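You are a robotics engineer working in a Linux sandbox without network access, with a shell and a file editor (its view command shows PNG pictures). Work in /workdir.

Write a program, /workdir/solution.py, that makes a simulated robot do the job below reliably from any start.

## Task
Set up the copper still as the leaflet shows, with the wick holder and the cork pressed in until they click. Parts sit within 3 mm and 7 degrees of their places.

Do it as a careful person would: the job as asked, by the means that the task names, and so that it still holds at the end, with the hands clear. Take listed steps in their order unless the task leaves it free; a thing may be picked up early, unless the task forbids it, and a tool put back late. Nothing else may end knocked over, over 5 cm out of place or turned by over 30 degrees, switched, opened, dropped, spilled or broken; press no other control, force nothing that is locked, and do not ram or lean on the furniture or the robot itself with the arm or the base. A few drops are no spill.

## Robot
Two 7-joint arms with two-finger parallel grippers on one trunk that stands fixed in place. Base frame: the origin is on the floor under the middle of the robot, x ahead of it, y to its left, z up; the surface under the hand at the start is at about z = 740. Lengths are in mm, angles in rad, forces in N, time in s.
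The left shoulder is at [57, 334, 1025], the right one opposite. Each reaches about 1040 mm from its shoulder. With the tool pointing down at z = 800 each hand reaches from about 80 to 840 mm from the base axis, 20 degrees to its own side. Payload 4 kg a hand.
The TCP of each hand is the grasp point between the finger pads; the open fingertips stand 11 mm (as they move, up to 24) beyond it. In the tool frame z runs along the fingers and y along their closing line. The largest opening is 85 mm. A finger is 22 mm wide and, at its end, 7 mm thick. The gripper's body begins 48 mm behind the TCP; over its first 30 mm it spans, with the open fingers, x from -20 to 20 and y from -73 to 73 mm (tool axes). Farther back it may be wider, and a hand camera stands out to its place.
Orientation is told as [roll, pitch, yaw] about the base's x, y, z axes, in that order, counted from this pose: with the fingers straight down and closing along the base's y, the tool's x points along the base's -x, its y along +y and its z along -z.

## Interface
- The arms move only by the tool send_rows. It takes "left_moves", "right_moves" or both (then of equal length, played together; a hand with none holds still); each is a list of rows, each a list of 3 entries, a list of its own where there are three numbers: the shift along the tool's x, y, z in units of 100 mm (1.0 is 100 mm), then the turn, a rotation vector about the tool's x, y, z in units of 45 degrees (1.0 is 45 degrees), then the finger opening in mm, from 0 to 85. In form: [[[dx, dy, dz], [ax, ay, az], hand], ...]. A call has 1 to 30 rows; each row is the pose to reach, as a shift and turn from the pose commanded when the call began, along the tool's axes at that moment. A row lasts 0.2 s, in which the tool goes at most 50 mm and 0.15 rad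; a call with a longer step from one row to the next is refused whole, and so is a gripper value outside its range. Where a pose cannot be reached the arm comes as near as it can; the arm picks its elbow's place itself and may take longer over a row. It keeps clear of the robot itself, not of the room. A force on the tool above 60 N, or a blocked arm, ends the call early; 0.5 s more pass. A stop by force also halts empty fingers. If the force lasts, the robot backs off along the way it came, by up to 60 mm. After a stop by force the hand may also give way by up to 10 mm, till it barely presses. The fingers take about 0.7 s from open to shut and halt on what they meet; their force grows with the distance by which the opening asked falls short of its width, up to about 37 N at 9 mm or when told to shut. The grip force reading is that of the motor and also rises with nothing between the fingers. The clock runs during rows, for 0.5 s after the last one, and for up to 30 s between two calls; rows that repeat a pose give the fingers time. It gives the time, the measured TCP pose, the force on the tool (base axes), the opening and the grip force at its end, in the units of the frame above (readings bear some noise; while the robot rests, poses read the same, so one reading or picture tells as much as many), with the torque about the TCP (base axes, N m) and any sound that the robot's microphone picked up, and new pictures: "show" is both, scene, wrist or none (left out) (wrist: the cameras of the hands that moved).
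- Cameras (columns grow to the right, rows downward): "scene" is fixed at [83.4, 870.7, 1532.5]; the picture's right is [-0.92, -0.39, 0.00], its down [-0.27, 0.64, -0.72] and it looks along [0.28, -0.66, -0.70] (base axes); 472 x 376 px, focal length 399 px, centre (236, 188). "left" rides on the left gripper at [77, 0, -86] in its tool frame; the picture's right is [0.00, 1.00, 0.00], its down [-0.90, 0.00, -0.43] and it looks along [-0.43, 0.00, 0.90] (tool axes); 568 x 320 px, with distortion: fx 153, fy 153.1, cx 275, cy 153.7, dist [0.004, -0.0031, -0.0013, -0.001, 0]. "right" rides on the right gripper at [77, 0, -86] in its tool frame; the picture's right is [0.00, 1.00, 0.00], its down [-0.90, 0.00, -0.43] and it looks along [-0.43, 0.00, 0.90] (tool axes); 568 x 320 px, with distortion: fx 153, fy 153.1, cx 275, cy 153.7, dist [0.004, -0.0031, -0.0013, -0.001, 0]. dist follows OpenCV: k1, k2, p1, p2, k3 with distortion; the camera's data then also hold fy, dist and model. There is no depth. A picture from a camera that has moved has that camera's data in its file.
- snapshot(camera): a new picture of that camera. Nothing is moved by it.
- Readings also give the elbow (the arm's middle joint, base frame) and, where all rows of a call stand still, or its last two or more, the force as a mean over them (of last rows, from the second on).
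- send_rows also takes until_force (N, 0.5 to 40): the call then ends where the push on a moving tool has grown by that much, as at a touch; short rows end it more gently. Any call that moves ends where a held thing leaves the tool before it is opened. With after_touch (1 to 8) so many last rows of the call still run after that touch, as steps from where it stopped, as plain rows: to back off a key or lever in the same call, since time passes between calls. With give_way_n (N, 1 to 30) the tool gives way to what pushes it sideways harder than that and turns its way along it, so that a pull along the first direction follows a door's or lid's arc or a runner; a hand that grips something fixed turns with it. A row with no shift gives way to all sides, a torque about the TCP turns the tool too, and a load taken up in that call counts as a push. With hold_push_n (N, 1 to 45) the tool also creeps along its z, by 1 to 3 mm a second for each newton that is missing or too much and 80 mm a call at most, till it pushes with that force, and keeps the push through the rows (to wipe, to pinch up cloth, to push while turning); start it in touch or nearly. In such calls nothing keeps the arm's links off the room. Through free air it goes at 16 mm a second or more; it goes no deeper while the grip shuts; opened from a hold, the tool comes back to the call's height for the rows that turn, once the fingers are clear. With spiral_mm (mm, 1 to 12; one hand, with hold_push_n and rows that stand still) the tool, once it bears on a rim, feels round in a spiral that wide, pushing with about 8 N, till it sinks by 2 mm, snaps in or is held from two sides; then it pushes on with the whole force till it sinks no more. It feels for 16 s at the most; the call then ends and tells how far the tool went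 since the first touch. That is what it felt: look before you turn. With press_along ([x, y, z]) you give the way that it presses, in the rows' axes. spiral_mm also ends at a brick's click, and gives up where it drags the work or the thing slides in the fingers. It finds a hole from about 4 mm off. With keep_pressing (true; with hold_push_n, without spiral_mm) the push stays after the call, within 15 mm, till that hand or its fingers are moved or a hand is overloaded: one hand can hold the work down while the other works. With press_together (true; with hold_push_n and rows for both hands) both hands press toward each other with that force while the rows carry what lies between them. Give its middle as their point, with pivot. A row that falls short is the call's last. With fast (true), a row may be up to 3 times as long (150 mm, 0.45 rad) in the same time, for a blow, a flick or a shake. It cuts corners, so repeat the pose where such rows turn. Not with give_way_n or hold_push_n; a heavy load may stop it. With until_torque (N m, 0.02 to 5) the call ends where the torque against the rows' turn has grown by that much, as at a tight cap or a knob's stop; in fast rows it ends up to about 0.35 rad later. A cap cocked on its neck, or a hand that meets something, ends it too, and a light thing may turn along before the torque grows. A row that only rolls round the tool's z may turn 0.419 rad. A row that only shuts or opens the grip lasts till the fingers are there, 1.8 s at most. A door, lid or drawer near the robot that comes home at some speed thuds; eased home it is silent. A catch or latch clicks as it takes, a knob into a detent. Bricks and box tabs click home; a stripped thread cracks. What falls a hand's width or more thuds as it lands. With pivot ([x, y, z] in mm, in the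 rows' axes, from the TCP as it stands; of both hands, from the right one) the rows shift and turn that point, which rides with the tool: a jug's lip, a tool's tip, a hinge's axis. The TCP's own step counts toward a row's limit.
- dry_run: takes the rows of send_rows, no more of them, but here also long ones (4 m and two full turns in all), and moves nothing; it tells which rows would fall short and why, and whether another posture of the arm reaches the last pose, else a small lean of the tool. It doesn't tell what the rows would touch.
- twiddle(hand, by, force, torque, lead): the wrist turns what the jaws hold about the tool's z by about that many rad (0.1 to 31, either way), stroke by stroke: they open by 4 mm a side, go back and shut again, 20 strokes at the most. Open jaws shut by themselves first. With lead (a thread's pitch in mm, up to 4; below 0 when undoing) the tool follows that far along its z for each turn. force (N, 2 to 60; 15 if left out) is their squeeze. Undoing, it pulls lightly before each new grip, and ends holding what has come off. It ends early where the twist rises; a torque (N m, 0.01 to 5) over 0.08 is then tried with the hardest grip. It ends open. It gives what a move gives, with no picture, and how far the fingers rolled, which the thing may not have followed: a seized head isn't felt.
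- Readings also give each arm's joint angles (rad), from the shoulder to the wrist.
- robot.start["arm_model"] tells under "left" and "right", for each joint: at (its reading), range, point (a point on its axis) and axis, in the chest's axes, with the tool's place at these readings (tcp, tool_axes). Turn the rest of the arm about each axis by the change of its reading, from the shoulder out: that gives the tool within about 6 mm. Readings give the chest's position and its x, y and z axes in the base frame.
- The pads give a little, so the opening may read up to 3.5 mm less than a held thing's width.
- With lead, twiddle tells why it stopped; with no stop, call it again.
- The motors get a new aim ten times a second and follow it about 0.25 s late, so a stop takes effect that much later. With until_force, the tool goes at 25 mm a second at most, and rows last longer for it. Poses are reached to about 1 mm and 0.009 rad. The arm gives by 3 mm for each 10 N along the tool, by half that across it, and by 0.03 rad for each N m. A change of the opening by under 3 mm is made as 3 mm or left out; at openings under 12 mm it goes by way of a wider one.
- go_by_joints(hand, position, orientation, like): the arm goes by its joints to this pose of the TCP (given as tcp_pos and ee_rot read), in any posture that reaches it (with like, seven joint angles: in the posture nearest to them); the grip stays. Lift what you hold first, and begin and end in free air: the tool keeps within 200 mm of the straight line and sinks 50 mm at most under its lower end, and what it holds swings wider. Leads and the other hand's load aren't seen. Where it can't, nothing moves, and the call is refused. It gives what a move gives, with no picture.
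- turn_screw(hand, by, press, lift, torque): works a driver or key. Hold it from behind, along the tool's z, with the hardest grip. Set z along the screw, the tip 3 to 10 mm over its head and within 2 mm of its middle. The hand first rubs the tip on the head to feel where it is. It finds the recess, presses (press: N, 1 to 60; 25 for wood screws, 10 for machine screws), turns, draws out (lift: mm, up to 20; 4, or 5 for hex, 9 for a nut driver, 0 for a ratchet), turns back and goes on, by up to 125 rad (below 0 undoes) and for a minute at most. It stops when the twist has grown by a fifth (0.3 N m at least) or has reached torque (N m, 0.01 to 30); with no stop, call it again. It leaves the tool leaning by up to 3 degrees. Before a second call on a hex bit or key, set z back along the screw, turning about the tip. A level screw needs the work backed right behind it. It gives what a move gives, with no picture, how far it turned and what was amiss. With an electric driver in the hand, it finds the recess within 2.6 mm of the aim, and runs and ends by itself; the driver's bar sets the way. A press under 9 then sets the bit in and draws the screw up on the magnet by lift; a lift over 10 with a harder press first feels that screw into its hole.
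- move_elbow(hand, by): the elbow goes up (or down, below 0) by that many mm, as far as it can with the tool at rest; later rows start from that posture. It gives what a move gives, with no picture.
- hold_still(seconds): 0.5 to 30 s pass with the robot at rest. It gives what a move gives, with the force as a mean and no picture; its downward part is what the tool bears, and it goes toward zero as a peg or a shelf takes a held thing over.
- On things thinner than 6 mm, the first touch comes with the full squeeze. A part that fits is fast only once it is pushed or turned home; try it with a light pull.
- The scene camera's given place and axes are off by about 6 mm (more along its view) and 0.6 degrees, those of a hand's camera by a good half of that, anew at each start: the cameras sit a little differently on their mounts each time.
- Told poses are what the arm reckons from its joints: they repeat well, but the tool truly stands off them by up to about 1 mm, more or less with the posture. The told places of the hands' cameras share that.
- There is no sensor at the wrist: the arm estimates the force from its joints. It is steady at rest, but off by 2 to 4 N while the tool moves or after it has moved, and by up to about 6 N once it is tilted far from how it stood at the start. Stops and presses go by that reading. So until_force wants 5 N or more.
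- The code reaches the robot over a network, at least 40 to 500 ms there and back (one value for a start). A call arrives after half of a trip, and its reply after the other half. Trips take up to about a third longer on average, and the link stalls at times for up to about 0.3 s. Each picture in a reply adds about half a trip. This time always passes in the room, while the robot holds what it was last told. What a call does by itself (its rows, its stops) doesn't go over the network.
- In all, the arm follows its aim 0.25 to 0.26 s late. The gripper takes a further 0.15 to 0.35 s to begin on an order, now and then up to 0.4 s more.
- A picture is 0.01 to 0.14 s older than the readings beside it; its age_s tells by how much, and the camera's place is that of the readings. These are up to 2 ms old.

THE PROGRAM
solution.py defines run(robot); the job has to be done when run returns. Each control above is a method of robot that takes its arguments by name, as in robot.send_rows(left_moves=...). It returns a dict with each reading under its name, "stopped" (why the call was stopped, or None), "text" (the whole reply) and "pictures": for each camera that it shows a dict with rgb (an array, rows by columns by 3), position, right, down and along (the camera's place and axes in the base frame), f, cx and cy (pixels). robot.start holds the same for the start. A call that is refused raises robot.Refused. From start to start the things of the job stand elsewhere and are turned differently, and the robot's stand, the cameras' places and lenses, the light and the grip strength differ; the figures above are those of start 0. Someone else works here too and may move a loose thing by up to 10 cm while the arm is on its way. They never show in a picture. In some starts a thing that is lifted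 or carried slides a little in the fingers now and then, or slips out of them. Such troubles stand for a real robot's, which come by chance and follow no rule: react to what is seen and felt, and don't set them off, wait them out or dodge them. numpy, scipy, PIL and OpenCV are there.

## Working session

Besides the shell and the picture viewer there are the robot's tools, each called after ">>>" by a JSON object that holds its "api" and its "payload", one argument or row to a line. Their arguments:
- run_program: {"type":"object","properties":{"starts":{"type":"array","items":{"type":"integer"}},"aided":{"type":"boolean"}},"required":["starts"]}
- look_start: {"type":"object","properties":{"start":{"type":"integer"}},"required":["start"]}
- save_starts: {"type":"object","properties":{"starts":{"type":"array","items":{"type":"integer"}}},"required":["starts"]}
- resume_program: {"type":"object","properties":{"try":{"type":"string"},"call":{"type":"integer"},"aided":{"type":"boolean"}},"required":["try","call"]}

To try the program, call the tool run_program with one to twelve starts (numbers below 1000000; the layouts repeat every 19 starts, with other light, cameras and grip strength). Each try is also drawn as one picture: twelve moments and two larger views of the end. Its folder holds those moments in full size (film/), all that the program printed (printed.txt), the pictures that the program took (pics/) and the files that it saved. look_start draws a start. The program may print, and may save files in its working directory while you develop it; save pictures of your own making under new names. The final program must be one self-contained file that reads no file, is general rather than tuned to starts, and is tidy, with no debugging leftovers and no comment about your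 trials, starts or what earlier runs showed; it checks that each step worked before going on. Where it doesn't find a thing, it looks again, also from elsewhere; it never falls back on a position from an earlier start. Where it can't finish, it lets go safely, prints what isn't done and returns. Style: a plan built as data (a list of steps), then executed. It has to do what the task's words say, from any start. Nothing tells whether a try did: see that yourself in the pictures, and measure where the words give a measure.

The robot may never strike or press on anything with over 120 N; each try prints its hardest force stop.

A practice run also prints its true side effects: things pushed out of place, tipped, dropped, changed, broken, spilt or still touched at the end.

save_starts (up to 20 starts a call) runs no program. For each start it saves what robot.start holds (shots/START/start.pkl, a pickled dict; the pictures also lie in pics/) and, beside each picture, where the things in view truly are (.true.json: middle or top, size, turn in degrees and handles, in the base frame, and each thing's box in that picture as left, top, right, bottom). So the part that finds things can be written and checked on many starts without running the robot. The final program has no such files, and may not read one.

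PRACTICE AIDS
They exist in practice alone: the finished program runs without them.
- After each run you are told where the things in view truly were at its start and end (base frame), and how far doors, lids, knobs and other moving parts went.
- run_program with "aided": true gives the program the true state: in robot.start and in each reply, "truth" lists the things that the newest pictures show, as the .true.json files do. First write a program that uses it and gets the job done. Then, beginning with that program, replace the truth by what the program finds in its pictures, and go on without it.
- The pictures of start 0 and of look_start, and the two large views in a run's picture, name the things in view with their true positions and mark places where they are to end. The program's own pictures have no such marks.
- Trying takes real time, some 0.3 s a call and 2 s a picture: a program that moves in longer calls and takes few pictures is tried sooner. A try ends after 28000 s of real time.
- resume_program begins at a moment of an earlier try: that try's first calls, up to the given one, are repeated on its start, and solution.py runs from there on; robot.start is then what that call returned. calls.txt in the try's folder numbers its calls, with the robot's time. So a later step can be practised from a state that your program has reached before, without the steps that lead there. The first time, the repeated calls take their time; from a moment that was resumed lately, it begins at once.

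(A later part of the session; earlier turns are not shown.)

```bash
cd /workdir; cat src/65_search.py src/70_survey.py; cat dev/rec.py dev/e7.py mk.sh
```

```text
# ---------------------------------------------------------------- telling the parts apart

ON_TABLE = np.array([1, 1, 0, 0, 0, 0])
TURNING = np.array([0, 0, 0, 0, 0, 1])
LIKELY, SURE = 0.33, 0.45      # qualities of a match


def home_in(kind, place, shots, hiders, span=None):
    """From a rough place of a resting part to the true one; returns the quality (up to 1) and the pose."""
    shape, turns = kind.shape, kind.period_at(place) > 0
    shots = best_views(shots, carry(place, shape.points), 3)
    suits, place = slide(shape, place, shots, span or 6 + shape.reach / 4, hiders)
    if suits < 0.15:
        return 0.0, place
    if turns:
        centre = carry(place, shape.points.mean(0))
        place = max((slide(shape, moved(place, TURNING * yaw * min(0.3, 12 / shape.reach), centre), shots, 5, hiders)
                     for yaw in (-1, -0.5, 0, 0.5, 1)), key=first)[1]
    place, support = fit(shape, place, shots, 4 * ON_TABLE + 0.15 * TURNING * turns, hiders, (2.5, 2, 1.5, 1, 1))
    return (support + slide(shape, place, shots, 0, hiders)[0]) / 2, place


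def poses_at(kind, rests, spot, shots, hiders):
    """The three ways of resting with its middle near a spot that suit the pictures best."""
    shots, tried = best_views(shots, spot + kind.shape.points - kind.shape.middle, 2), []
    for rest in rests:
        for yaw in np.arange(0, kind.period_at(rest) + 0.01, min(0.55, 20 / kind.shape.reach)):
            place = pose(yaw=yaw) @ rest
            place[:3, 3] += np.r_[(spot - carry(place, kind.shape.middle))[:2], TABLE]
            tried.append(slide(kind.shape, place, shots, 6 + kind.shape.reach / 4, hiders))
            if tried[0][0] < 0 and len(tried) > 3 and max(tried, key=first)[0] < 0:
                break
    return [place for _, place in sorted(tried, key=first)[-3:]]


def guesses_for(name, kind, rests, evidence, shots, hiders):
    """Places where a part may be, as (quality, thing)."""
    places = []
    for rest in rests:
        places += [place for score, place in evidence.matches(kind.shape, rest, kind.period_at(rest), 3) if score > 0.04]
    if kind.shape.reach < 40 and len(rests) > 1:
        spots = []
        for middle in [carry(place, kind.shape.middle) for place in places] + evidence.spots(2):
            if all(np.linalg.norm((middle - spot)[:2]) > 12 for spot in spots):
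                spots.append(middle)
        places = [place for spot in spots for place in poses_at(kind, rests, spot, shots, hiders)]
    else:
        places += [moved(place, TURNING * np.pi, carry(place, kind.shape.middle))
                   for place in places if kind.period_at(place) > THIRD]
    fits = [home_in(kind, place, shots, hiders) for place in places]
    return [(quality, Thing(name, kind.shape, place)) for quality, place in fits if quality > LIKELY]


def overlap(one, other):
    """Whether the middle of the smaller of two things lies within the larger one, seen from above."""
    small, large = sorted((one, other), key=lambda thing: thing.shape.reach)
    hull = cv2.convexHull(np.ascontiguousarray(large.body.points[:, :2]))
    return cv2.pointPolygonTest(hull, tuple(map(float, small.middle[:2])), True) > -2


def identify(kinds, evidence, shots, known, any_rest=False):
    """Finds parts of these named kinds one by one, the surest first; returns them as (quality, thing)."""
    found, guesses, known = [], {}, list(known)
    while True:
        missing = [name for name in kinds if all(name != thing.name for _, thing in found)]
        for name in missing:
            if name not in guesses:
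                rests = kinds[name].rests if any_rest else kinds[name].usual
                guesses[name] = [guess for guess in guesses_for(name, kinds[name], rests, evidence, shots, known)
                                 if not any(overlap(guess[1], other) for other in known)]
        if not any(guesses[name] for name in missing):
            return found
        found.append(max((guess for name in missing for guess in guesses[name]), key=first))
        known.append(found[-1][1])
        known[-1].q = (found[-1][0], sorted([(round(g[0], 2), g[1].name) for n in missing for g in guesses[n] if overlap(g[1], known[-1]) and (g[1].name != known[-1].name or g[1].pose[:3, 2] @ known[-1].pose[:3, 2] < 0.9 or 'rack' in g[1].name and g[1].pose[:3, 0] @ known[-1].pose[:3, 0] < 0.9)])[-1:])  # DEV
        evidence.rule_out(evidence.inside(known[-1].body.points))
        guesses = {name: [guess for guess in guesses[name] if not overlap(guess[1], known[-1])] for name in missing}
        if max((guess[0] for rest in guesses.values() for guess in rest), default=0) < SURE + 0.1:
            guesses = {name: rest for name, rest in guesses.items() if rest and max(rest, key=first)[0] > SURE}


def gone_from(shot, thing, hiders):
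    """Whether a picture has a good view of a thing's place and does not show it there."""
    points, way = carry(thing.pose, thing.shape.points[::7]), shot.eye - thing.middle
    if np.linalg.norm(way) > 200 + 5 * thing.shape.reach or unit(way)[2] < 0.6:
        return False
    if (shot.sees(shot.project(points)) & ~hidden(points, shot.eye, hiders)).mean() < 0.7:
        return False
    return slide(thing.shape, thing.pose, [shot], 5, hiders)[0] < 0.05


# ---------------------------------------------------------------- getting to know the table

def best_fit(evidence, shots, shape, rest, period, outline=None, count=4):
    """Of a large shape's likeliest places the one where its edges fit best, as (quality, pose)."""
    found = [(0.0, None)]
    for score, place in evidence.matches(shape, rest, period, count):
        place, support = fit(outline or shape, place, shots, 15 * ON_TABLE + 0.1 * TURNING, spreads=(4, 3, 2, 1.5, 1))
        found.append((score + support, place))
    return max(found, key=lambda pair: pair[0])


class Crew:
    """Both hands, and what is known of the room."""

    def __init__(self, robot):
        self.link = Link(robot)
        self.hands = [Hand(self.link, "left"), Hand(self.link, "right")]
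        self.hands[0].other, self.hands[1].other = self.hands[::-1]
        self.room = None
        self.fitted = []           # the parts that sit on the board
        self.unracked = set()      # those that have left their racks
        self.doubted = set()       # those that have been given up for lost before
        self.chance = np.random.default_rng(0)

    def others(self, thing):
        return [other for other in self.room.things.values() if other is not thing]

    def nearest(self, point):
        return sorted(self.hands, key=lambda hand: np.linalg.norm(point[:2] - hand.chain.shoulder[:2]))

    def overview(self):
        """Finds the table, the leaflet and the board from high above."""
        shots = [hand.look() for hand in self.hands]
        for hand in self.hands:
            hand.settle_elbow(hand.home)
            shots.append(hand.look())
        for slant in (0.6, 0.9, 0.3):
            self.know_table(Evidence(shots, (0, -1000), (1400, 1100), 6, 0).table())
            middle = self.room.table.mean(0)
            for hand in self.hands:
                shots.append(hand.look_at(np.r_[middle + (120, 130 * hand.side), TABLE + 60], 450, slant, -0.4 * hand.side))
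            evidence = Evidence(shots, (0, -1000), (1400, 1100), 6, 110)
            self.know_table(evidence.table())
            evidence.rule_out(~evidence.inside(self.room.table))
            upright, leaflet = best_fit(evidence, shots, LEAFLET_FOOT, pose(yaw=-0.7) @ LEAFLET_REST, 1.4, LEAFLET)
            flat, board = best_fit(evidence, shots, BOARD, np.eye(4), 2 * np.pi)
            note("overview", self.room.table.min(0).round(), self.room.table.max(0).round(), round(upright, 2), leaflet[:2, 3].round(), round(flat, 2), board[:2, 3].round(), round(np.degrees(yaw_of(board))))  # DEV
            if min(upright, flat) > 0.55:
                self.room.add(Thing("leaflet", LEAFLET, leaflet, 8))
                self.room.add(Thing("board", BOARD, board))
                self.room.floor = TABLE + TALLEST
                return
        raise Trouble("the board or the leaflet is not to be seen")

    def know_table(self, table):
        if table is None:
            raise Trouble("the table is not to be seen")
        self.room = Room(table)
        for hand in self.hands:
            hand.room = self.room

    def move_board(self, place):
        """The board is at this place, and with it all that sits on it."""
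        motion = place @ inverse(self.room.things["board"].pose)
        for thing in (self.room.things[name] for name in ["board", *self.fitted]):
            thing.put(motion @ thing.pose)

    def find_board(self, hand):
        """Finds the board anew, from high above."""
        board = self.room.things["board"]
        shots = [hand.look_at(board.middle, 420, slant) for slant in (0.0, 0.5)]
        evidence = Evidence(shots, board.middle[:2] - 330, board.middle[:2] + 330, 6, 110)
        quality, place = best_fit(evidence, shots, BOARD, np.eye(4), WHOLE)
        note("seek", "board", round(quality, 2), place[:2, 3] - board.pose[:2, 3]) if place is not None else 0  # DEV
        if quality < 0.55:
            raise Trouble("the board is not to be seen")
        self.move_board(place @ pose(yaw=np.pi * (place[:3, 0] @ board.pose[:3, 0] < 0)))

    def calibrate(self, hand):
        """Corrects how the hand's camera sits, by views of the board from several sides."""
        board = self.room.things["board"]
        for more in (0, 0.3, -0.3):
            bearing = np.arctan2(*(board.middle - hand.chain.shoulder)[1::-1]) + more
            shots = [hand.look_at(board.middle, 210, slant, bearing + hand.side * yaw)
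                     for yaw, slant in ((0.6, 0.7), (1.6, 0.15), (3.0, 0.0), (4.4, 0.3), (5.5, 0.55))]
            fits = []
            for flip in (0, np.pi):
                hand.mount.fix = np.eye(4)
                place, support = fit(BOARD, board.pose @ pose(yaw=flip), shots, 10 * ON_TABLE + 0.05 * TURNING,
                                     mount=hand.mount, spreads=(9, 7, 6, 5, 4, 3, 2, 1.5, 1, 1, 0.7))
                fits.append((support, place, hand.mount.fix))
            support, place, hand.mount.fix = max(fits, key=first)
            note("calibrate", [round(f[0], 2) for f in fits], place[:2, 3].round(1), hand.mount.fix[:3, 3].round(1), np.degrees(turn_vector(hand.mount.fix[:3, :3])).round(2))  # DEV
            if support > 0.5:
                self.move_board(place)
                return shots
            hand.mount.fix = np.eye(4)
            self.find_board(hand)
        raise Trouble(f"the {hand.name} camera's views of the board do not agree")

    def scan(self, hand, scatter=0.0):
        """Pictures from above of the hand's half of the table, from places that are scattered by so much."""
        low, high = self.room.table.min(0), self.room.table.max(0)
        leaflet, shots = self.room.things["leaflet"], []
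        for column, y in enumerate((low[1] + high[1]) / 2 + hand.side * np.array([95, 290, 485])):
            for x in (low[0] + np.array([90, 275, 460]))[::1 if column % 2 else -1]:
                target = np.r_[(x, y) + self.chance.uniform(-scatter, scatter, 2), TABLE + 20]
                behind, beside, _ = carry(inverse(pose(leaflet.pose[:3, 3], yaw=yaw_of(leaflet.pose))), target)
                if abs(beside) < 210 and behind > -40:
                    target[0] -= behind + 40
                shots.append(hand.look_at(target, 235))
        return shots

    def recognise(self, shots, any_rest, low=(0, -2000), high=(2000, 2000)):
        """Enters those of the missing things that these pictures show within a stretch of the table."""
        room = self.room
        evidence = Evidence(shots, np.maximum(low, room.table.min(0) - (50, 0)), np.minimum(high, room.table.max(0)),
                            2.5, TALLEST, room.things.values(), room.table)
        racks = {name: racked(name, self.unracked) for name in room.missing if name in RACKS}
        for _, whole in identify(racks, evidence, shots, room.things.values()):
            rack, parts = RACKS[whole.name]
            room.add(Thing(whole.name, rack, whole.pose))
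            for name in sorted(parts.keys() - self.unracked):
                room.add(Thing(name, KINDS[name].shape, whole.pose @ pose(parts[name])))
        loose = {name: KINDS[name] for name in room.missing if name in KINDS}
        for _, thing in identify(loose, evidence, shots, room.things.values(), any_rest):
            room.add(thing)
            note("seek", thing.name, round(_, 2), thing.pose[:3, 3], np.degrees(tilt_of(thing.pose)).round()) if any_rest else 0  # DEV

    def rack_of(self, name):
        """The name of the rack that a part still stands in, or else its own."""
        return next((rack for rack, (_, parts) in RACKS.items() if name in parts.keys() - self.unracked), name)

    def lose(self, thing):
        """Gives a thing up for lost; the first time, together with the rack that it stands in."""
        if thing.name in self.doubted:
            self.unracked.add(thing.name)
        self.doubted.add(thing.name)
        whole = self.room.things[self.rack_of(thing.name)]
        for name in [name for name in self.room.things if self.rack_of(name) == whole.name]:
            del self.room.things[name]
        self.room.lose(whole)

    def take_stock(self, shots):
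        """Gives up for lost what one of these pictures shows not to be in its place on the table."""
        for name in [name for name in [*RACKS, *LOOSE] if name not in [*self.fitted, *self.doubted]]:
            thing = self.room.things.get(name)
            if thing and any(gone_from(shot, thing, self.others(thing)) for shot in shots):
                self.lose(thing)
        if self.room.missing:
            raise Trouble(f"the {' and the '.join(self.room.missing)} got out of place")

    def seek(self):
        """Looks for the missing things: round where they were, then all over the table."""
        room = self.room
        for around in [around for around in room.missing.values() if around is not None]:
            hand, bearing = self.nearest(around)[0], self.chance.uniform(0, WHOLE)
            offsets = [(0, 0, 0), *(turn(UP * bearing) @ offset for offset in thirds(80))]
            shots = [hand.look_at(np.r_[(around + offset)[:2], TABLE + 20], 235) for offset in offsets]
            self.recognise(shots, True, around[:2] - 220, around[:2] + 220)
        if room.missing:
            self.recognise([shot for hand in self.hands for shot in self.scan(hand, 45)], True)
        note("TROUBLE", "not found", *room.missing) if room.missing else 0  # DEV
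        room.missing, room.floor = {}, TABLE + 15

    def survey(self):
        """Finds all that is on the table."""
        self.overview()
        shots = [shot for hand in self.hands[::-1] for shot in self.calibrate(hand) + self.scan(hand)]
        self.room.missing = dict.fromkeys([*RACKS, *LOOSE])
        self.recognise(shots, False)
        with contextlib.suppress(Trouble):
            self.take_stock(shots)
        self.seek()


import pickle as _pk, time as _time
np.set_printoptions(precision=1, suppress=True, linewidth=200, floatmode='fixed')
_REC=[None]
class Rec:
    """records all calls"""
    def __init__(s,robot):
        s._r=robot;s.start=robot.start;s.Refused=robot.Refused;s.tag='';s.f=open('log.pkl','wb');s.last=robot.start;s.n=0;s.put(('start',{},robot.start));_REC[0]=s;s.crew=None;s.txt=open('notes.txt','w')
    def put(s,x): _pk.dump(x,s.f);s.f.flush()
    def __getattr__(s,n):
        f=getattr(s._r,n)
        def g(**kw):
            t=_time.time();r=f(**kw);r['real']=_time.time()-t;r['tag']=s.tag;s.n+=1
            if 'left_tcp_pos' not in r: s.put((n,kw,{**{k:v for k,v in s.last.items() if k.startswith(('left_','right_','t'))},**r,'noread':1}))
            else: s.last=r;s.put((n,kw,r))
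            return r
        return g
def state_of(c):
    return dict(fix={h.name:h.mount.fix for h in c.hands},table=c.room.table,things={k:t.pose for k,t in c.room.things.items()},opening={h.name:h.opening for h in c.hands},home={h.name:h.is_parked for h in c.hands},loads={h.name:(h.load.name,h.hold,c.plan.hold.pivot) for h in c.hands if h.load})
def note(*a,**k):
    s=_REC[0]
    if not s: return
    line=' '.join(str(x) for x in (s.n,)+a);print(line,file=s.txt,flush=True)
    if a[0] in('TROUBLE','seek','END','slip'): print(line)
    s.put(('note',dict(k,line=line,what=a[0],state=state_of(s.crew) if s.crew and s.crew.room else None),{}))
def said(r): return [l for l in r["text"].split("\n") if not l.startswith(("left_", "right_", "chest", "t:","left j","right j"))]
import os as _os
_K=int((_os.getcwd().split('start')+['0'])[1]);_rng=np.random.default_rng(_K)
def OFFSET(): return np.zeros(3)


_run=run
def run(robot):
    import traceback
    t0=_time.process_time();rec=Rec(robot);init=Builder.__init__;sv=Builder.survey
    def i2(s,r): init(s,r);rec.crew=s
    def s2(s): sv(s);note('END','survey cpu',round(_time.process_time()-t0),set(LOOSE)-set(s.room.things) or '')
    Builder.__init__=i2;Builder.survey=s2
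    try: _run(rec)
    except Exception as e: note('END',repr(e),traceback.format_exc())
    note('END','fitted',len(rec.crew.fitted),'cpu',round(_time.process_time()-t0),'t',rec.last['t'])
#!/bin/bash
cd /workdir; cat src/*.py dev/rec.py "$@" > solution.py; python3 -m py_compile solution.py
```

```bash
cd /workdir; cat ns.py; python3 ns.py 015_start20 | cut -c1-420
```

```text
# python3 ns.py RUN : compact notes, one line per step
import sys,re,glob
for run in sys.argv[1:]:
  for d in sorted(glob.glob(f'/workdir/runs/{run}')+glob.glob(f'/workdir/runs/{run}_*')):
    print('==',d[14:],end='')
    for l in open(d+'/notes.txt'):
        l=re.sub(r'\[ +','[',re.sub(' +',' ',l.strip()));w=l.split(' ',2)
        if len(w)<2: print(l);continue
        n,k,rest=(w+[''])[:3];snap=' SNAP'*('heard: snap' in rest)+' THUD'*('thud' in rest)+' CLICK'*('click' in rest)
        v=re.findall(r'\[[^\[\]]*\]',rest)
        if k=='STEP': print(f'\n{n} {rest[:6]}:',end='')
        elif k=='plan': print(' '+('RELAY ' if 'relay' in rest else '')+re.search('left|right',rest)[0][0]+v[1].replace('.0',''),end='')
        elif k=='insert': print(f" ins{v[0]}{re.search(r'left (\S+)',rest)[1]}",end='')
        elif k in('push','push20','spiral','wiggle'): print(f" {k}{v[0]}{snap}{' HELD'*('two sides' in rest)}",end='')
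        elif k=='press': print(' press',*rest.split()[:2],snap,end='')
        elif k=='inspect': print(f" q{rest[:4]} off{v[1]} t{rest.split()[-1]}",end='')
        elif k=='slid': print(' SLID',end='')
        elif k in('TROUBLE','seek','END','slip') and 'found' not in rest: print(f' <{n} {k} {rest[:60]}>',end='')
    print()
== 015_start20 <77 END survey cpu 29>
77 lamp: l[0 0] ins[-0.1 -0.2]-0.2 q0.69 off[-0.2 0.1 -0.0] t1.5
97 flask: l[0 0] ins[0.0 -0.2]0.1 q0.72 off[-0.1 0.6 -0.0] t0.7
117 wick h: RELAY r[15 11] <128 slip 0.12 [1.5 5.8 -0.0] 0.0> ins[0.1 0.0]-4.9 l[18 72] ins[-0.3 0.2]6.1 push[-0.4 0.0 4.3] push20[-0.3 -0.8 -0.5] SNAP q0.58 off[0.2 -0.1 -0.5] t1.6
161 funnel: l[0 0] ins[0.2 -0.5]-0.1 q0.7  off[0.4 -0.2 0.4] t0.6
182 first : r[0 0] ins[-0.2 -0.2]-0.1 q0.68 off[0.4 0.8 -0.4] t2.9
205 second: r[0 0] ins[0.0 -0.2]0.1 q0.66 off[0.0 0.3 -0.8] t1.8
225 third : r[0 0] ins[0.2 -0.0]0.0 q0.66 off[0.2 0.5 -0.6] t1.7
245 trivet: l[0 0] ins[0.0 0.0]-0.0 q0.67 off[-12.4 -7.6 0.3] t0.7
268 tripod: r[14 14] ins[0.5 0.4]9.7 push[0.2 0.9 9.4] wiggle[0.8 0.7 9.1] spiral[-1.7 0.6 6.0] <291 TROUBLE the tripod does not go in> <293 TROUBLE put back> ins[0.2 -0.6]-1.4 r[14 14] ins[-0.3 0.4]0.2 q0.62 off[-9.3 -5.6 -0.3] t0.8
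323 boiler: l[0 0] ins[0.7 0.2]0.1 q0.73 off[0.9 0.5 0.3] t0.9
346 can: r[14 14] ins[0.3 0.0]0.5 q0.62 off[1.4 1.2 -0.2] t1.8
369 sieve: l[0 0] ins[-0.1 -0.1]0.2 q0.66 off[2.5 0.3 -3.2] t3.2
392 coil: RELAY l[18 11] ins[0.0 0.0]-1.1 l[33 57] <420 slip 0.11 [-32.9 -0.0 4.7] 16.0> <423 slip 0.15 [-2.9 0.0 -0.8] 0.0> ins[0.1 -0.4]-0.5 q0.79 off[1.8 -0.3 -2.9] t1.2
433 column: l[14 14] ins[-0.0 -0.4]-0.0 q0.68 off[1.9 -0.3 0.2] t0.4
453 lid: r[0 0] ins[0.1 0.3]-0.2 q0.67 off[1.6 0.5 -0.4] t0.7
476 basket: r[14 14] ins[0.2 0.4]0.0 q0.66 off[1.5 1.3 -1.4] t0.7
498 dome: r[0 0] ins[0.0 -0.1]-0.1 q0.71 off[1.3 0.4 -0.2] t0.7
518 pipe: r[0 0] ins[0.3 0.3]-0.5 q0.56 off[0.7 1.1 -0.2] t0.9
540 cork: r[14 14] ins[-0.7 -0.2]1.1 push20[1.7 0.7 -11.9] SNAP q0.67 off[2.0 1.5 -0.3] t0.7
561 thermo: l[14 14] ins[0.5 -0.0]0.3 q0.75 off[3.0 0.5 0.1] t2.7 <587 END fitted 20 cpu 95 t 1089.2>
```

```bash
cd /workdir; for r in 015_start19 015_start27 015_start30 015_start1035 014_start5 014_start14 014_start18; do echo == $r; awk '/STEP wick/{p=1} /STEP funnel/{p=0} p' runs/$r/notes.txt | grep -v -E "sight|hover|parent|gripped" | cut -c1-220 | head -14; done; cat t20.py all20.sh t24.py
```

```text
== 015_start19
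122 STEP wick holder
124 plan relay right [2.0 0.3 0.0] tilts [0.0 0.0] w 25 40 40
128 grip [-0.4  0.1 -0.3] [ 0.2 -0.8 -0.5] gap -0.1 [ 0.0 -0.4  0.6]
130 hold  gap -0.1
132 hold  gap -0.1
132 aside -0.6
134 insert err [-0.1  0.4] left -0.3 [ 0.2 -0.1  2.2] [ 6.0  8.0 -6.0] True
141 plan  right [2.3 0.4 1.6] tilts [18.0 72.0] w 18 33 33
145 grip [-0.4 -0.0  0.3] [ 0.5  0.4 -0.6] gap -0.4 [-1.0  0.9 -0.3]
147 hold  gap -0.4
150 hold  gap -0.4
150 aside -0.1
152 insert err [-0.6  0.4] left 7.4 [-3.4  2.4  2.4] [27.0 33.0 20.0] True
153 push [-0.3  0.7  7.1] [-3.5  0.4  8.1] 3 []
== 015_start27
118 STEP wick holder
123 plan relay left [1.8 0.4 0.3] tilts [19.0 11.0] w 25 40 40
127 grip [ 0.3 -0.1 -0.4] [-0.1 -0.2  0.6] gap -0.5 [ 0.9 -0.4 -1.3]
129 hold  gap -0.5
132 hold  gap -0.5
132 aside -0.0
134 insert err [-0.2  0.2] left 0.1 [-1.2  0.7  1.1] [-16.0 -12.0  -4.0] True
141 plan  left [2.3 0.4 1.5] tilts [18.0 72.0] w 18 33 33
145 grip [-0.2  0.4  0.4] [-0.3  0.4  0.4] gap -0.4 [-1.7 -0.9 -0.3]
147 hold  gap -0.4
149 hold  gap -0.4
149 aside -0.1
151 insert err [-0.4  0.3] left 6.6 [ 0.3 -1.1  0.2] [  6.0 -12.0   8.0] True
152 push [-0.2  0.3  4.7] [-2.5 -0.4  8.1] 2 []
== 015_start30
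126 STEP wick holder
128 plan relay left [2.1 0.3 0.4] tilts [34.0 30.0] w 25 40 40
132 grip [-0.2 -0.3  0.0] [-0.1 -0.3  0.1] gap -0.6 [1.7 1.3 0.5]
134 hold  gap -0.6
136 hold  gap -0.6
136 aside -1.2
138 insert err [-0.1 -0.0] left 0.0 [-1.7  3.2  1.2] [-25.0 -25.0  -2.0] True
145 plan  left [2.3 0.4 2.1] tilts [18.0 72.0] w 18 33 33
149 grip [-0.2  0.7  0.2] [-0.2  0.7 -0.2] gap -0.2 [0.4 0.3 2.0]
151 hold  gap -0.2
153 hold  gap -0.2
153 aside -1.0
155 insert err [-0.6 -0.2] left 5.9 [-0.4 -0.9  2.5] [-11.0  -1.0  15.0] True
156 push [-0.5 -0.4  5.1] [-0.3 -0.9  7.0] 3 []
== 015_start1035
121 STEP wick holder
129 plan  left [2.3 0.4 1.6] tilts [18.0 72.0] w 18 33 33
133 grip [0.1 0.0 0.0] [ 0.1 -0.6 -0.2] gap -18.0 [-0.9  0.8  2.1]
135 TROUBLE the fingers did not get the wick holder
144 seek wick holder 0.7 [549.6 318.3 749.0] 90.0
146 plan relay left [1.5 0.0 0.4] tilts [0.0 0.0] w 25 40 40
150 grip [-0.2  0.0 -0.1] [-0.2  0.1 -0.1] gap -0.5 [ 0.1 -0.7  1.6]
152 hold  gap -0.5
154 hold  gap -0.5
154 aside -0.0
156 insert err [ 0.5 -0.0] left 0.3 [-0.9  0.7  1.7] [-22.0  17.0 -19.0] True
164 plan  left [2.3 0.4 1.6] tilts [18.0 72.0] w 18 33 33
168 grip [-0.3  0.1  0.2] [-0.3  0.1  0.1] gap -0.3 [-2.0  1.9 -0.3]
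170 hold  gap -0.3
== 014_start5
124 STEP wick holder
131 plan  right [2.3 0.4 1.7] tilts [18.0 72.0] w 17.4 32.4 32.4
135 grip [-0.1 -0.0  0.0] [ 0.3  0.2 -0.4] gap 0.5 [1.7 0.3 1.8]
139 hold above 0.74 [-0.1  0.2 -0.1] [0.0 0.0] 0.76 [-0.2  0.3 -0.2] [-0.2  0.0] tip 0.3 gap 17.9
140 near [ 0.5 -0.3  0.0] 0.0
141 insert err [-0.2  0.0] left 2.8 [-3.0 -1.2  3.3] [ 46.0 -19.0  42.0] True
142 hold rim 0.76 [-0.0  0.1 -0.0] [0.0 0.0] 0.77 [-0.2  0.1 -0.3] [-1.0  0.0] tip 0.6 gap 17.9
143 push [-0.3  0.1  2.7] [-4.1 -1.8  7.8] 3 []
144 hold rim 0.78 [-0.0  0.0 -0.0] [0.0 0.0] 0.77 [-0.1  0.0 -0.1] [-0.8  0.0] tip 0.4 gap 17.9
145 spiral [ 5.7 -2.4  0.7] [-8.2  0.6  8.6] 17 ['the right tool went since the first touch: [6.0, -2.5, -2.1]']
146 hold rim 0.47 [0.1 0.1 0.1] [-0.0  0.0] 0.82 [0.6 0.2 0.9] [-5.1 -0.0] tip 0.5 gap 17.9
147 push20 [ 3.0 -1.9 -3.6] [-16.0   1.3  20.3] ['heard: snap']
148 hold after 0.5 [ 0.2 -0.1  0.1] [-0.0  0.0] 0.81 [0.5 0.0 0.7] [-5.6  0.0] tip 0.8 gap 17.6
154 press -0.3 -1.4 [-11.3  -3.0  37.6] ["stopped in row 11 (right hand): the force on the tool changed by as much as was asked; the commanded pose now lies on the row's line, as far along as the tool got"] []
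== 014_start14
122 STEP wick holder
127 plan relay left [1.3 0.1 0.0] tilts [4.0 4.0] w 17.4 32.4 32.4
131 grip [-0.4 -0.5 -0.2] [-0.2 -0.5 -0.1] gap 0.6 [ 3.3 -0.5 -0.3]
135 hold above 0.35 [-0.1 -0.4 -0.0] [0.0 0.0] 0.61 [-1.1 -0.3 -0.8] [2.3 0.0] tip 1.0 gap 18.0
145 plan  right [2.3 0.4 1.6] tilts [18.0 72.0] w 17.4 32.4 32.4
149 grip [-0.2 -0.0  0.6] [-0.3 -0.0  0.4] gap 0.6 [ 0.1  0.5 -0.4]
153 hold above 0.74 [-0.1  0.3 -0.1] [0.0 0.0] 0.76 [-0.3  0.3 -0.1] [-1.6  0.0] tip 0.6 gap 18.0
154 near [ 0.2 -0.1 -0.2] -0.2
155 insert err [0.5 0.4] left 3.8 [ 0.7  2.0 -1.6] [-71.0 -18.0 -27.0] True
156 hold rim 0.76 [-0.1  0.6 -0.1] [0.0 0.0] 0.74 [-0.7  0.6 -0.1] [-2.3  0.0] tip 0.9 gap 18.0
157 push [0.0 0.5 1.1] [0.1 2.6 7.2] 3 []
158 hold rim 0.74 [-0.1  0.3 -0.0] [0.0 0.0] 0.73 [-0.4  0.3  0.0] [-2.0  0.0] tip 0.7 gap 18.0
159 push20 [ 0.5  0.9 -2.4] [-2.8  1.7 19.2] ['heard: snap']
160 hold after 0.77 [-0.1  0.6 -0.1] [0.0 0.0] 0.75 [-0.7  0.6 -0.1] [-2.5  0.0] tip 1.0 gap 18.0
== 014_start18
126 STEP wick holder
132 plan relay right [2.0 0.5 0.0] tilts [0.0 0.0] w 24.6 39.6 39.6
136 grip [-0.5 -0.0 -0.0] [-0.4 -0.0 -0.1] gap -0.2 [ 0.3  0.2 -0.6]
141 hold above 0.75 [ 0.0 -0.7  0.0] [0.0 0.0] 0.76 [ 0.6 -0.7  0.1] [ 0.0 -0.0] tip 0.5 gap 24.4
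151 plan  left [2.3 0.6 1.7] tilts [18.0 72.0] w 17.4 32.4 32.4
155 grip [-0.2  0.2  0.1] [-0.2  0.2  0.3] gap 0.6 [0.9 2.5 0.8]
159 hold above 0.55 [-0.1  0.3 -0.1] [0.0 0.0] 0.66 [-1.0  0.3 -0.7] [-2.4  0.0] tip 1.6 gap 18.0
160 near [-0.4  0.4 -0.2] -0.2
161 insert err [-0.6  0.5] left 3.1 [-1.3  3.1  1.2] [-10.0   2.0 -58.0] True
162 hold rim 0.57 [-0.1  0.4 -0.1] [0.0 0.0] 0.64 [-0.8  0.4 -0.4] [-2.7  0.0] tip 1.3 gap 18.0
163 push [-0.5  0.4  2.1] [-4.0  4.1  8.0] 4 []
164 hold rim 0.58 [-0.1  0.3 -0.1] [0.0 0.0] 0.66 [-0.8  0.4 -0.4] [-3.1  0.0] tip 1.4 gap 18.0
165 push20 [-0.6  0.1 -3.6] [-4.7  3.3 21.1] ['heard: snap']
166 hold after 0.58 [-0.1  0.4 -0.1] [0.0 0.0] 0.65 [-0.8  0.5 -0.4] [-2.9  0.0] tip 1.4 gap 18.0
from fake import *
from sv import RUNS
def setup(k):
    f=Fake(k);c=Crew(f);P=pickle.load(open(rundir(RUNS[k])+'/parts.pkl','rb'));fx,tb,ps=pickle.load(open(rundir(RUNS[k])+'/room2.pkl','rb'))
    c.know_table(tb);r=c.room;r.floor=TABLE+15
    for n,p in P.items():
        if n=='leaflet': r.add(Thing(n,LEAFLET,p,8))
        elif n=='board': r.add(Thing(n,BOARD,p))
        elif n in RACKS:
            r.add(Thing(n,RACKS[n][0],p))
            for m,at in RACKS[n][1].items(): r.add(Thing(m,KINDS[m].shape,p@pose(at)))
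        else: r.add(Thing(n,KINDS[n].shape,p))
    return f,c
if __name__=='__main__':
  t=time.time();
  for k in map(int,sys.argv[1:]):
    f,c=setup(k);out=[];T=time.time()
    for st in PLAN:
        th=c.room.things[st.part];goal=c.room.things['board'].pose@pose(st.seat);t=time.time()
        A,B=Site(c.room,th,th.pose),Site(c.room,th,shifted(goal,UP*3.5*st.clicks),st.depth+25);tr=plan_transfer(c.hands,A,B,12)
        D=lambda tr:f'{tr.hand.name[0]} {tr.hold.cost:.1f}+{tr.start.cost:.1f}+{tr.end.cost:.1f} '+'/'.join('%.0f'%np.degrees(np.arccos(min(1,-(x.place@tr.hold.tool)[2,2]))) for x in(tr.start,tr.end))
        if not tr or tr.cost>3.6 or time.time()-t>2:
            o=f'{st.part[:5]} '+(D(tr) if tr else 'NONE')
            if not tr or tr.start.cost>1.5:
                re=plan_relay(c.hands,th,A,B,tr.cost+1.5 if tr else 18);o+=' RELAY '+(D(re)+f' w{re.hold.width:.0f} ={re.total:.1f}' if re else 'NONE')
            out.append(o+f' {time.time()-t:.0f}s')
        th.put(goal)
    print(k,f'{time.time()-T:.0f}s','; '.join(out),flush=True)
export OMP_NUM_THREADS=1 OPENBLAS_NUM_THREADS=1; (timeout 560 python3 t20.py 0 1 2 3 4 5 6 7 8 > o1.txt 2>&1 &  timeout 560 python3 t20.py 9 10 11 12 13 14 15 16 17 18 > o2.txt 2>&1; wait); cat o1.txt o2.txt
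# dry run of motion on the fake robot (no vision)
from t20 import *
import vt,fake,t20
G=Builder.carry_out.__globals__
G['fit']=lambda shape,place,*a,**k:(place,.7);G['home_in']=lambda kind,place,*a,**k:(.7,place);G['slip_of']=lambda *a:None;G['gone_from']=lambda *a:False
G['Shot']=lambda pic,tool,gap,mount,h:type('S',(),{'tool':tool})
def nt(*a,**k):
    if a[0]=='STEP': nt.s=a[1]
    if a[0]=='TROUBLE': import traceback;e=a[1];print('  ',nt.s,*a[1:],[(x.name,x.lineno) for x in traceback.extract_tb(e.__traceback__)][2:] if isinstance(e,Exception) else '');nt.n+=1
    if nt.n>2: raise KeyError
G['note']=nt
def prep(k):
    f,c=setup(k);c.__class__=Builder;nt.n=0
    f.r['left_force']=f.r['right_force']=[0,0,0];f.r['stopped']=None;f.r['left_torque']=f.r['right_torque']=[0,0,0]
    for h in c.hands: h.settle_elbow(h.home)
    def pick(thing,plan): f.width=plan.hold.width;Builder.pick(c,thing,plan)
    def lower(hand,tool,depth,enough): hand.feel_to(tool,5,9);c.link.clicks+=len(c.fitted)%2;return 0
    def press(hand,thing): Builder.press(c,hand,thing);c.link.clicks+=1
    c.pick=pick;c.lower=lower;c.press=press
    return f,c
for k in map(int,sys.argv[1:]):
    f,c=prep(k);t=time.time()
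    try:
        for st in PLAN: c.carry_out(st)
        c.withdraw()
    except (Trouble,KeyError) as e: print('  ',st.part,'FAILED',[h.aim[:3,3].round() for h in c.hands])
    print(k,f.n,'calls',round(f.t),'sim s',round(time.time()-t),'cpu',flush=True)
```

```bash
cd /workdir; ls runs/015_start30 runs/015_start30/film | head -40; for r in 015_start30 014_start5 014_start14 014_start18 015_start20; do echo == $r; awk '/STEP basket/{p=1} /STEP dome/{p=0} p' runs/$r/notes.txt | cut -c1-200 | head -24; done
```

```text
runs/015_start30:
calls.txt
film
film.png
log.pkl
notes.txt
pics
printed.txt
solution.py

runs/015_start30/film:
00_0s.png
01_26s.png
02_64s.png
03_92s.png
04_119s.png
05_179s.png
06_256s.png
07_316s.png
08_393s.png
09_489s.png
10_673s.png
11_765s.png
== 015_start30
421 STEP basket
423 sight board 0.82 [-0.2 -0.4 -0.3] 0.0
423 sight column 0.62 [-0.4 -0.5  0.8] 0.0
423 parent column [ 1.3 -1.9]
425 sight basket 0.63 [-1.6 -1.5 -5.2] 0.0
425 plan  left [0.7 0.6 0.6] tilts [0.0 0.0] w 12 27 22
427 hover 0.58 [1.1 0.2 0.0]
429 grip [-0.4 -0.2 -0.2] [-0.5 -0.1  0.0] gap -0.2 [0.7 0.7 1.8]
429 gripped
431 slip 0.04 [-0.0  0.0 -3.0] 0.0
431 hold slid gap -0.2
433 hold  gap -0.2
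433 aside 0.0
436 insert err [0.1 0.3] left -3.0 [0.0 1.4 5.3] [ 7.0 21.0  1.0] False
441 inspect 0.6 moved [ 0.2 -3.6 -1.6] off [ 1.6 -5.2 -1.6] tilt 0.9
== 014_start5
443 STEP basket
448 sight board 0.8 [-0.2  2.1 -0.9] -0.1
448 sight column 0.67 [ 0.5 -0.4  1.7] 0.0
448 parent column [-1.9 -0.9]
450 sight basket 0.76 [ 0.8  0.2 -4.3] 0.0
450 plan  left [1.0 0.0 1.5] tilts [14.0 14.0] w 12 27 22
452 hover 0.55 [-1.8 -0.0  0.5]
454 grip [0.7 0.2 0.1] [ 0.4 -0.0 -1.1] gap 0.0 [-0.9  0.3  0.1]
455 hold gripped 0.4 [-0.2 -0.4 -0.1] [-0.0 -0.0] 0.59 [-2.1 -0.3 -0.2] [1.6 0.0] tip 1.0 gap 12.0
459 hold above 0.67 [-0.2 -0.2 -0.1] [0.0 0.0] 0.73 [ 2.3  0.4 -1.9] [0.7 0.0] tip 3.5 gap 12.0
460 near [-0.1  0.4  0.3] 0.3
462 insert err [ 0.1 -0.5] left 6.7 [-0.8  0.0 -0.4] [ -7.0 -13.0   4.0] True
463 hold after 0.54 [-0.2  0.3 -0.1] [-0.0  0.0] 0.58 [-0.1  0.4 -0.9] [-0.2  0.0] tip 0.8 gap 12.0
470 inspect 0.52 moved [-2.7 -1.1] off [-4.4 -2.4  7.3] tilt 0.9
== 014_start14
435 STEP basket
440 sight board 0.8 [ 1.3  1.4 -1.2] -0.3
440 sight column 0.63 [-0.2  0.2  0.2] 0.0
440 parent column [-0.0 -0.4]
442 sight basket 0.75 [ 0.9 -0.6 -4.7] 0.0
442 plan  left [1.0 0.0 1.5] tilts [14.0 14.0] w 12 27 22
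444 hover 0.55 [-2.1 -0.7  0.5]
446 grip [-0.1  0.1  0.0] [ 0.1  0.1 -0.1] gap 0.1 [ 0.4 -0.2 -0.2]
447 hold gripped 0.42 [-0.2 -0.5 -0.1] [-0.0 -0.0] 0.61 [-1.8 -0.6 -0.5] [1.7 0.0] tip 0.9 gap 12.1
451 hold above 0.59 [-0.1  0.3 -0.1] [-0.0 -0.0] 0.66 [0.9 0.1 0.7] [-0.9  0.0] tip 1.1 gap 12.1
452 near [0.2 0.6 0.2] 0.2
454 insert err [ 0.0 -0.4] left 7.1 [ 2.7 -0.9  1.8] [17.0 44.0  1.0] True
455 hold after 0.44 [-0.2  0.3 -0.1] [-0.0 -0.0] 0.54 [-1.3  0.6 -0.7] [ 1.4 -0.0] tip 0.9 gap 12.1
462 inspect 0.49 moved [ 0.9 -0.4] off [ 0.8 -1.3  4.1] tilt 0.6
== 014_start18
446 STEP basket
451 sight board 0.83 [-0.1 -3.4 -1.6] -0.0
451 sight column 0.51 [ 0.2 -1.5  2.6] 0.0
451 parent column [0.1 1.0]
453 sight basket 0.74 [-1.2 -1.1 -5.2] 0.0
453 plan  left [0.8 0.5 0.6] tilts [0.0 0.0] w 12 27 22
455 hover 0.59 [-0.2 -0.7  0.0]
457 grip [-0.1 -0.0 -0.5] [ 0.2 -0.0 -0.5] gap 0.0 [0.7 1.2 0.8]
458 hold gripped 0.63 [-0.2  0.0 -0.1] [-0.0  0.0] 0.69 [-0.6  0.5  1.0] [-3.9  0.0] tip 3.2 gap 12.0
461 hold above 0.68 [-0.0 -0.8 -0.0] [0.0 0.0] 0.7 [-0.1 -0.8  0.6] [ 2.1 -0.0] tip 1.4 gap 12.0
462 near [ 0.0 -0.1 -0.4] -0.4
464 insert err [0.0 0.2] left 6.9 [1.6 0.6 2.7] [-24.0  22.0   3.0] True
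465 hold after 0.43 [-0.1  0.0 -0.1] [-0.0  0.0] 0.59 [ 1.3 -0.2 -0.2] [ 4.2 -0.0] tip 4.2 gap 12.0
465 slid
471 inspect 0.58 moved [ 0.8 -2.0] off [ 0.8 -0.9  4.5] tilt 0.2
== 015_start20
476 STEP basket
479 sight board 0.83 [ 0.3 -0.0  0.0] 0.0
479 sight column 0.66 [-0.3  1.0  0.7] -0.0
479 parent column [1.7 0.7]
481 sight basket 0.76 [ 0.9  1.1 -6.0] 0.0
481 plan  right [1.0 0.0 0.7] tilts [14.0 14.0] w 12 27 22
483 hover 0.6 [-1.0  0.3 -0.3]
485 grip [ 0.7 -0.2  0.2] [ 0.7 -0.2  0.1] gap 0.0 [ 0.6 -1.1  1.3]
485 gripped
487 hold  gap 0.0
489 hold  gap 0.0
489 aside 0.3
492 insert err [0.2 0.4] left 0.0 [-1.6 -0.6 -0.1] [ 7.0 -9.0  2.0] True
498 inspect 0.66 moved [-0.4  0.1 -1.4] off [ 1.5  1.3 -1.4] tilt 0.7
```

```bash
cd /workdir; cat nv.py vt.py t42.py t43.py fake.py
```

```text
# python3 nv.py RUN regex [size] [from] [to] [raw]: sheet of the pictures that notes refer to
from vt import *
import re
def shape_of(n): return {'board':BOARD,'leaflet':LEAFLET,'leg rack':LEG_RACK,'pipe rack':PIPE_RACK}.get(n) or KINDS[n].shape
def notes(run):
    log=readlog(run);pics=[];out=[];n=0
    for name,k,r in log:
        if name=='note':
            out.append((n,k,pics[-3:]))
        else:
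            n+=name!='start'
            for a,p in r.get('pictures',{}).items():
                if a!='scene': pics.append((a,p,r))
    return out,log
def mkshot(x,k):
    a,p,r=x;s=Shot(p,toolpose(r,a),r[a+'_finger_gap'],Mount(k['state']['fix'][a]));s.arm=a;return s
if __name__=='__main__':
    ims=[];a=sys.argv;size=float(a[3]) if len(a)>3 else 0;lo,hi=(int(a[4]),int(a[5])) if len(a)>5 else (0,9999)
    for run in a[1].split(','):
      N,log=notes(run)
      for n,k,pics in N:
        if lo<=n<=hi and re.search(a[2],k['line']) and 'show' in k:
            for x in pics[-k.get('shots',1):]:
                s=mkshot(x,k);items=[(shape_of(m),p) for m,p in k['show']];sh,p=items[0]
                sz=size or np.clip(3.2*sh.reach*153/np.linalg.norm(s.eye-carry(p,sh.middle)),50,330)
                im=overlay(s,[] if len(a)>6 else items,carry(p,sh.middle),sz,300)
                cv2.putText(im,run[-2:]+' '+k['line'][:26],(2,12),0,.45,(255,255,255));ims.append(im)
    print(len(ims));sheet(ims[:24],min(6,len(ims)))
import pickle,glob,sys,time
import numpy as np
np.set_printoptions(precision=2,suppress=True,linewidth=160)
for f in sorted(glob.glob('/workdir/src/[0-9]*.py')): exec(compile(open(f).read(),f,'exec'))
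def toolpose(r,n): return pose(r[n+'_tcp_pos'],Rotation.from_euler('xyz',r[n+'_ee_rot']).as_matrix()@np.diag([-1.,1,-1]))
def rundir(run): return (glob.glob(f'/workdir/runs/{run}')+glob.glob(f'/workdir/runs/{run}_*'))[0]
def readlog(run):
    f=open(rundir(run)+'/log.pkl','rb');log=[]
    try:
        while 1: log.append(pickle.load(f))
    except (EOFError,pickle.UnpicklingError): pass
    return log[0] if isinstance(log[0],list) else log
def load(run):
    log=readlog(run);M={'left':Mount(),'right':Mount()};S=[]
    for i,(n,k,r) in enumerate(log):
        for a,p in r.get('pictures',{}).items():
            if a in M:
                s=Shot(p,toolpose(r,a),r[a+'_finger_gap'],M[a]);s.tag=r.get('tag','');s.arm=a;s.gap=r[a+'_finger_gap'];s.reply=r;s.i=i;S.append(s)
    return S,M,log
def overlay(shot,items,centre=None,size=60,out=420,gain=1.0):
    c=shot.project(carry(items[0][1],items[0][0].middle) if centre is None else np.array(centre,float))
    k=out/size;A=np.array([[k,0,out/2-k*c[0]],[0,k,out/2-k*c[1]]])
    im=cv2.warpAffine(shot.rgb[...,::-1],A,(out,out),flags=cv2.INTER_CUBIC)
    im=np.clip(255*(im/255.)**0.75*gain,0,255).astype('u1')
    for sh,pl in items:
        e=carry(inverse(pl),shot.eye)
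        P,_,w=sh.outline(e,pl[2,:3],np.linalg.norm(e-sh.middle)/153/k*7)
        for (u,v),q in zip(shot.project(carry(pl,P))@A[:,:2].T+A[:,2],w):
            if abs(u)<5000 and abs(v)<5000: cv2.circle(im,(int(u*8),int(v*8)),7,(255,255,0) if q>.5 else (255,0,255),-1,cv2.LINE_AA,3)
    return im
def sheet(ims,cols,name='a'):
    ims=list(ims)
    while len(ims)%cols: ims.append(ims[0]*0)
    cv2.imwrite(f'/workdir/v/{name}.png',np.vstack([np.hstack(ims[j:j+cols]) for j in range(0,len(ims),cols)]))
def note(*a,**k): pass
def said(r): return ''
def OFFSET(): return np.zeros(3)
from vt import *
log=readlog(sys.argv[1]);R=[tuple(map(int,a.split('-'))) for a in sys.argv[2:]];n=0
for name,k,r in log:
    if name=='note':
        if any(a<=n<=b for a,b in R) and k['what'] not in('hover','aside'): print('     ',' '.join(k['line'].split())[:110])
        continue
    n+=name!='start'
    if any(a<=n<=b for a,b in R) and name!='snapshot':
        h='left' if 'left_moves' in k or k.get('hand')=='left' else 'right';rows=k.get(h+'_moves',[])
        print(n,h[0],len(rows),'t%.1f'%r['t'],np.round(r[h+'_tcp_pos']),'gap',r[h+'_finger_gap'],'g',r[h+'_grasp_force'],'F',r[h+'_force'][2],(r['stopped'] or '')[8:60],r.get('heard') or '')
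from vt import *
log=readlog(sys.argv[1]);a,b=map(int,sys.argv[2:4]);n=0;st=log[0][2]
ch={h:Chain(st['arm_model'][h],np.array(st['chest position'])) for h in('left','right')};last=st
for name,k,r in log:
    if name=='note': state=k['state'] or state if n>20 else k['state'];continue
    n+=name!='start'
    if a<=n<=b and name!='snapshot':
        h='left' if 'left_moves' in k or k.get('hand')=='left' else 'right';rows=k.get(h+'_moves',[]);q=np.array(last[h+'_joint angles']);A=toolpose(last,h);Q=[]
        for d,w,g in rows:
            q=ch[h].step(q,A@pose(np.array(d)*100,turn(np.array(w)*np.pi/4)));Q.append(q)
        print(n,h[0],len(rows),np.round(r[h+'_tcp_pos']),toolpose(r,h)[:3,2],np.array(r[h+'_joint angles']),'elbow',np.round(r[h+'_elbow']),(r['stopped'] or '')[8:30])
        m=re.search(r'row (\d+)',r['stopped'] or '') if 0 else None
        if Q:
            i=int(r['stopped'].split()[3])-1 if r['stopped'] else -1;print('      predicted',Q[i],ch[h].spine(Q[i])[1].round())
    last=r
print(Room(state['table']).walls)
from vt import *
class Fake:
    class Refused(Exception): pass
    def __init__(f,k):
        s=f.start=pickle.load(open(f'/workdir/shots/{k%19}/start.pkl','rb'));f.r=dict(s);f.n=0;f.t=0
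        f.ch={n:Chain(s['arm_model'][n],np.array(s['chest position'])) for n in('left','right')};f.q={n:f.ch[n].rest.copy() for n in f.ch};f.aim={n:f.ch[n].tool for n in f.ch}
    def set(f,n,P,g=None):
        f.aim[n]=P;f.r=dict(f.r);f.r.update({n+'_tcp_pos':P[:3,3].tolist(),n+'_ee_rot':Rotation.from_matrix(P[:3,:3]@tool_axes(0)).as_euler('xyz').tolist(),n+'_joint angles':f.q[n].tolist()})
        if g is not None: f.r[n+'_finger_gap']=g
    def send_rows(f,**k):
        f.n+=1
        for n in f.ch:
            if n+'_moves' not in k: continue
            A=L=f.aim[n];assert len(k[n+'_moves'])<=30;f.t+=.8+.2*len(k[n+'_moves'])
            for d,a,g in k[n+'_moves']:
                P=A@pose(np.array(d)*100,turn(np.array(a)*np.pi/4));q=f.ch[n].step(f.q[n],P)
                D=inverse(L)@P;assert np.linalg.norm(D[:3,3])<=50 and np.linalg.norm(turn_vector(D[:3,:3]))<=.15,D;L=P
                if f.ch[n].leeway(q)<0: print('LEEWAY',n,P[:3,3].round(),q)
                if q is not None: f.q[n]=q
            f.set(n,P,g if g or not hasattr(f,"width") else f.width)
        return dict(f.r)
    def go_by_joints(f,hand,position,orientation,like):
        f.n+=1;f.t+=2;f.q[hand]=np.array(like);f.set(hand,pose(position,Rotation.from_euler('xyz',orientation).as_matrix()@tool_axes(0)));return dict(f.r)
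    def snapshot(f,camera): f.n+=1;f.t+=.5;return {'pictures':f.start['pictures'],'text':''}
```

```bash
cd /workdir; python3 nv.py 015_start30 'sight column|sight basket|hold|inspect|hover' 0 421 442; python3 t42.py 015_start30 421-442
```

```text
9
      421 inspect 0.62 moved [-0.5 0.0 0.0] off [ 0.2 -1.1 0.0] tilt 0.7
      421 STEP basket
422 l 10 t704.3 [468. 179. 975.] gap 42.9 g 0.1 F 1.7  
      423 sight board 0.82 [-0.2 -0.4 -0.3] 0.0
      423 sight column 0.62 [-0.4 -0.5 0.8] 0.0
      423 parent column [ 1.3 -1.9]
424 l 18 t709.0 [262. 465. 857.] gap 42.9 g 0.1 F 1.7  
      425 sight basket 0.63 [-1.6 -1.5 -5.2] 0.0
      425 plan left [0.7 0.6 0.6] tilts [0.0 0.0] w 12 27 22
426 l 4 t712.4 [319. 498. 825.] gap 26.6 g 0.0 F 1.6  
428 l 7 t714.5 [318. 497. 790.] gap 26.6 g 0.0 F 1.7  
429 l 1 t715.7 [318. 497. 790.] gap 11.8 g 32.6 F 1.8  
      429 grip [-0.4 -0.2 -0.2] [-0.5 -0.1 0.0] gap -0.2 [0.7 0.7 1.8]
      429 gripped
430 l 3 t717.0 [318. 497. 820.] gap 11.8 g 32.6 F 0.1  
      431 slip 0.04 [-0.0 0.0 -3.0] 0.0
      431 hold slid gap -0.2
432 l 23 t722.7 [ 467.  115. 1008.] gap 11.8 g 32.4 F 2.3  
      433 hold gap -0.2
434 l 5 t724.8 [467. 115. 987.] gap 11.8 g 32.8 F 0.9  
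435 l 30 t731.4 [467. 116. 949.] gap 11.8 g 32.8 F 2.1  
436 l 6 t733.1 [468. 116. 943.] gap 11.8 g 32.5 F 5.3  
      436 insert err [0.1 0.3] left -3.0 [0.0 1.4 5.3] [ 7.0 21.0 1.0] False
437 l 1 t734.3 [468. 116. 941.] gap 21.5 g 0.1 F 2.0  
438 l 3 t735.5 [468. 116. 976.] gap 21.5 g 0.0 F 1.5  
440 l 2 t736.8 [457. 178. 967.] gap 21.5 g 0.2 F 1.5  
      441 inspect 0.6 moved [ 0.2 -3.6 -1.6] off [ 1.6 -5.2 -1.6] tilt 0.9
      441 STEP dome
442 l 7 t739.2 [412. 147. 975.] gap 21.5 g 0.0 F 0.2  
```

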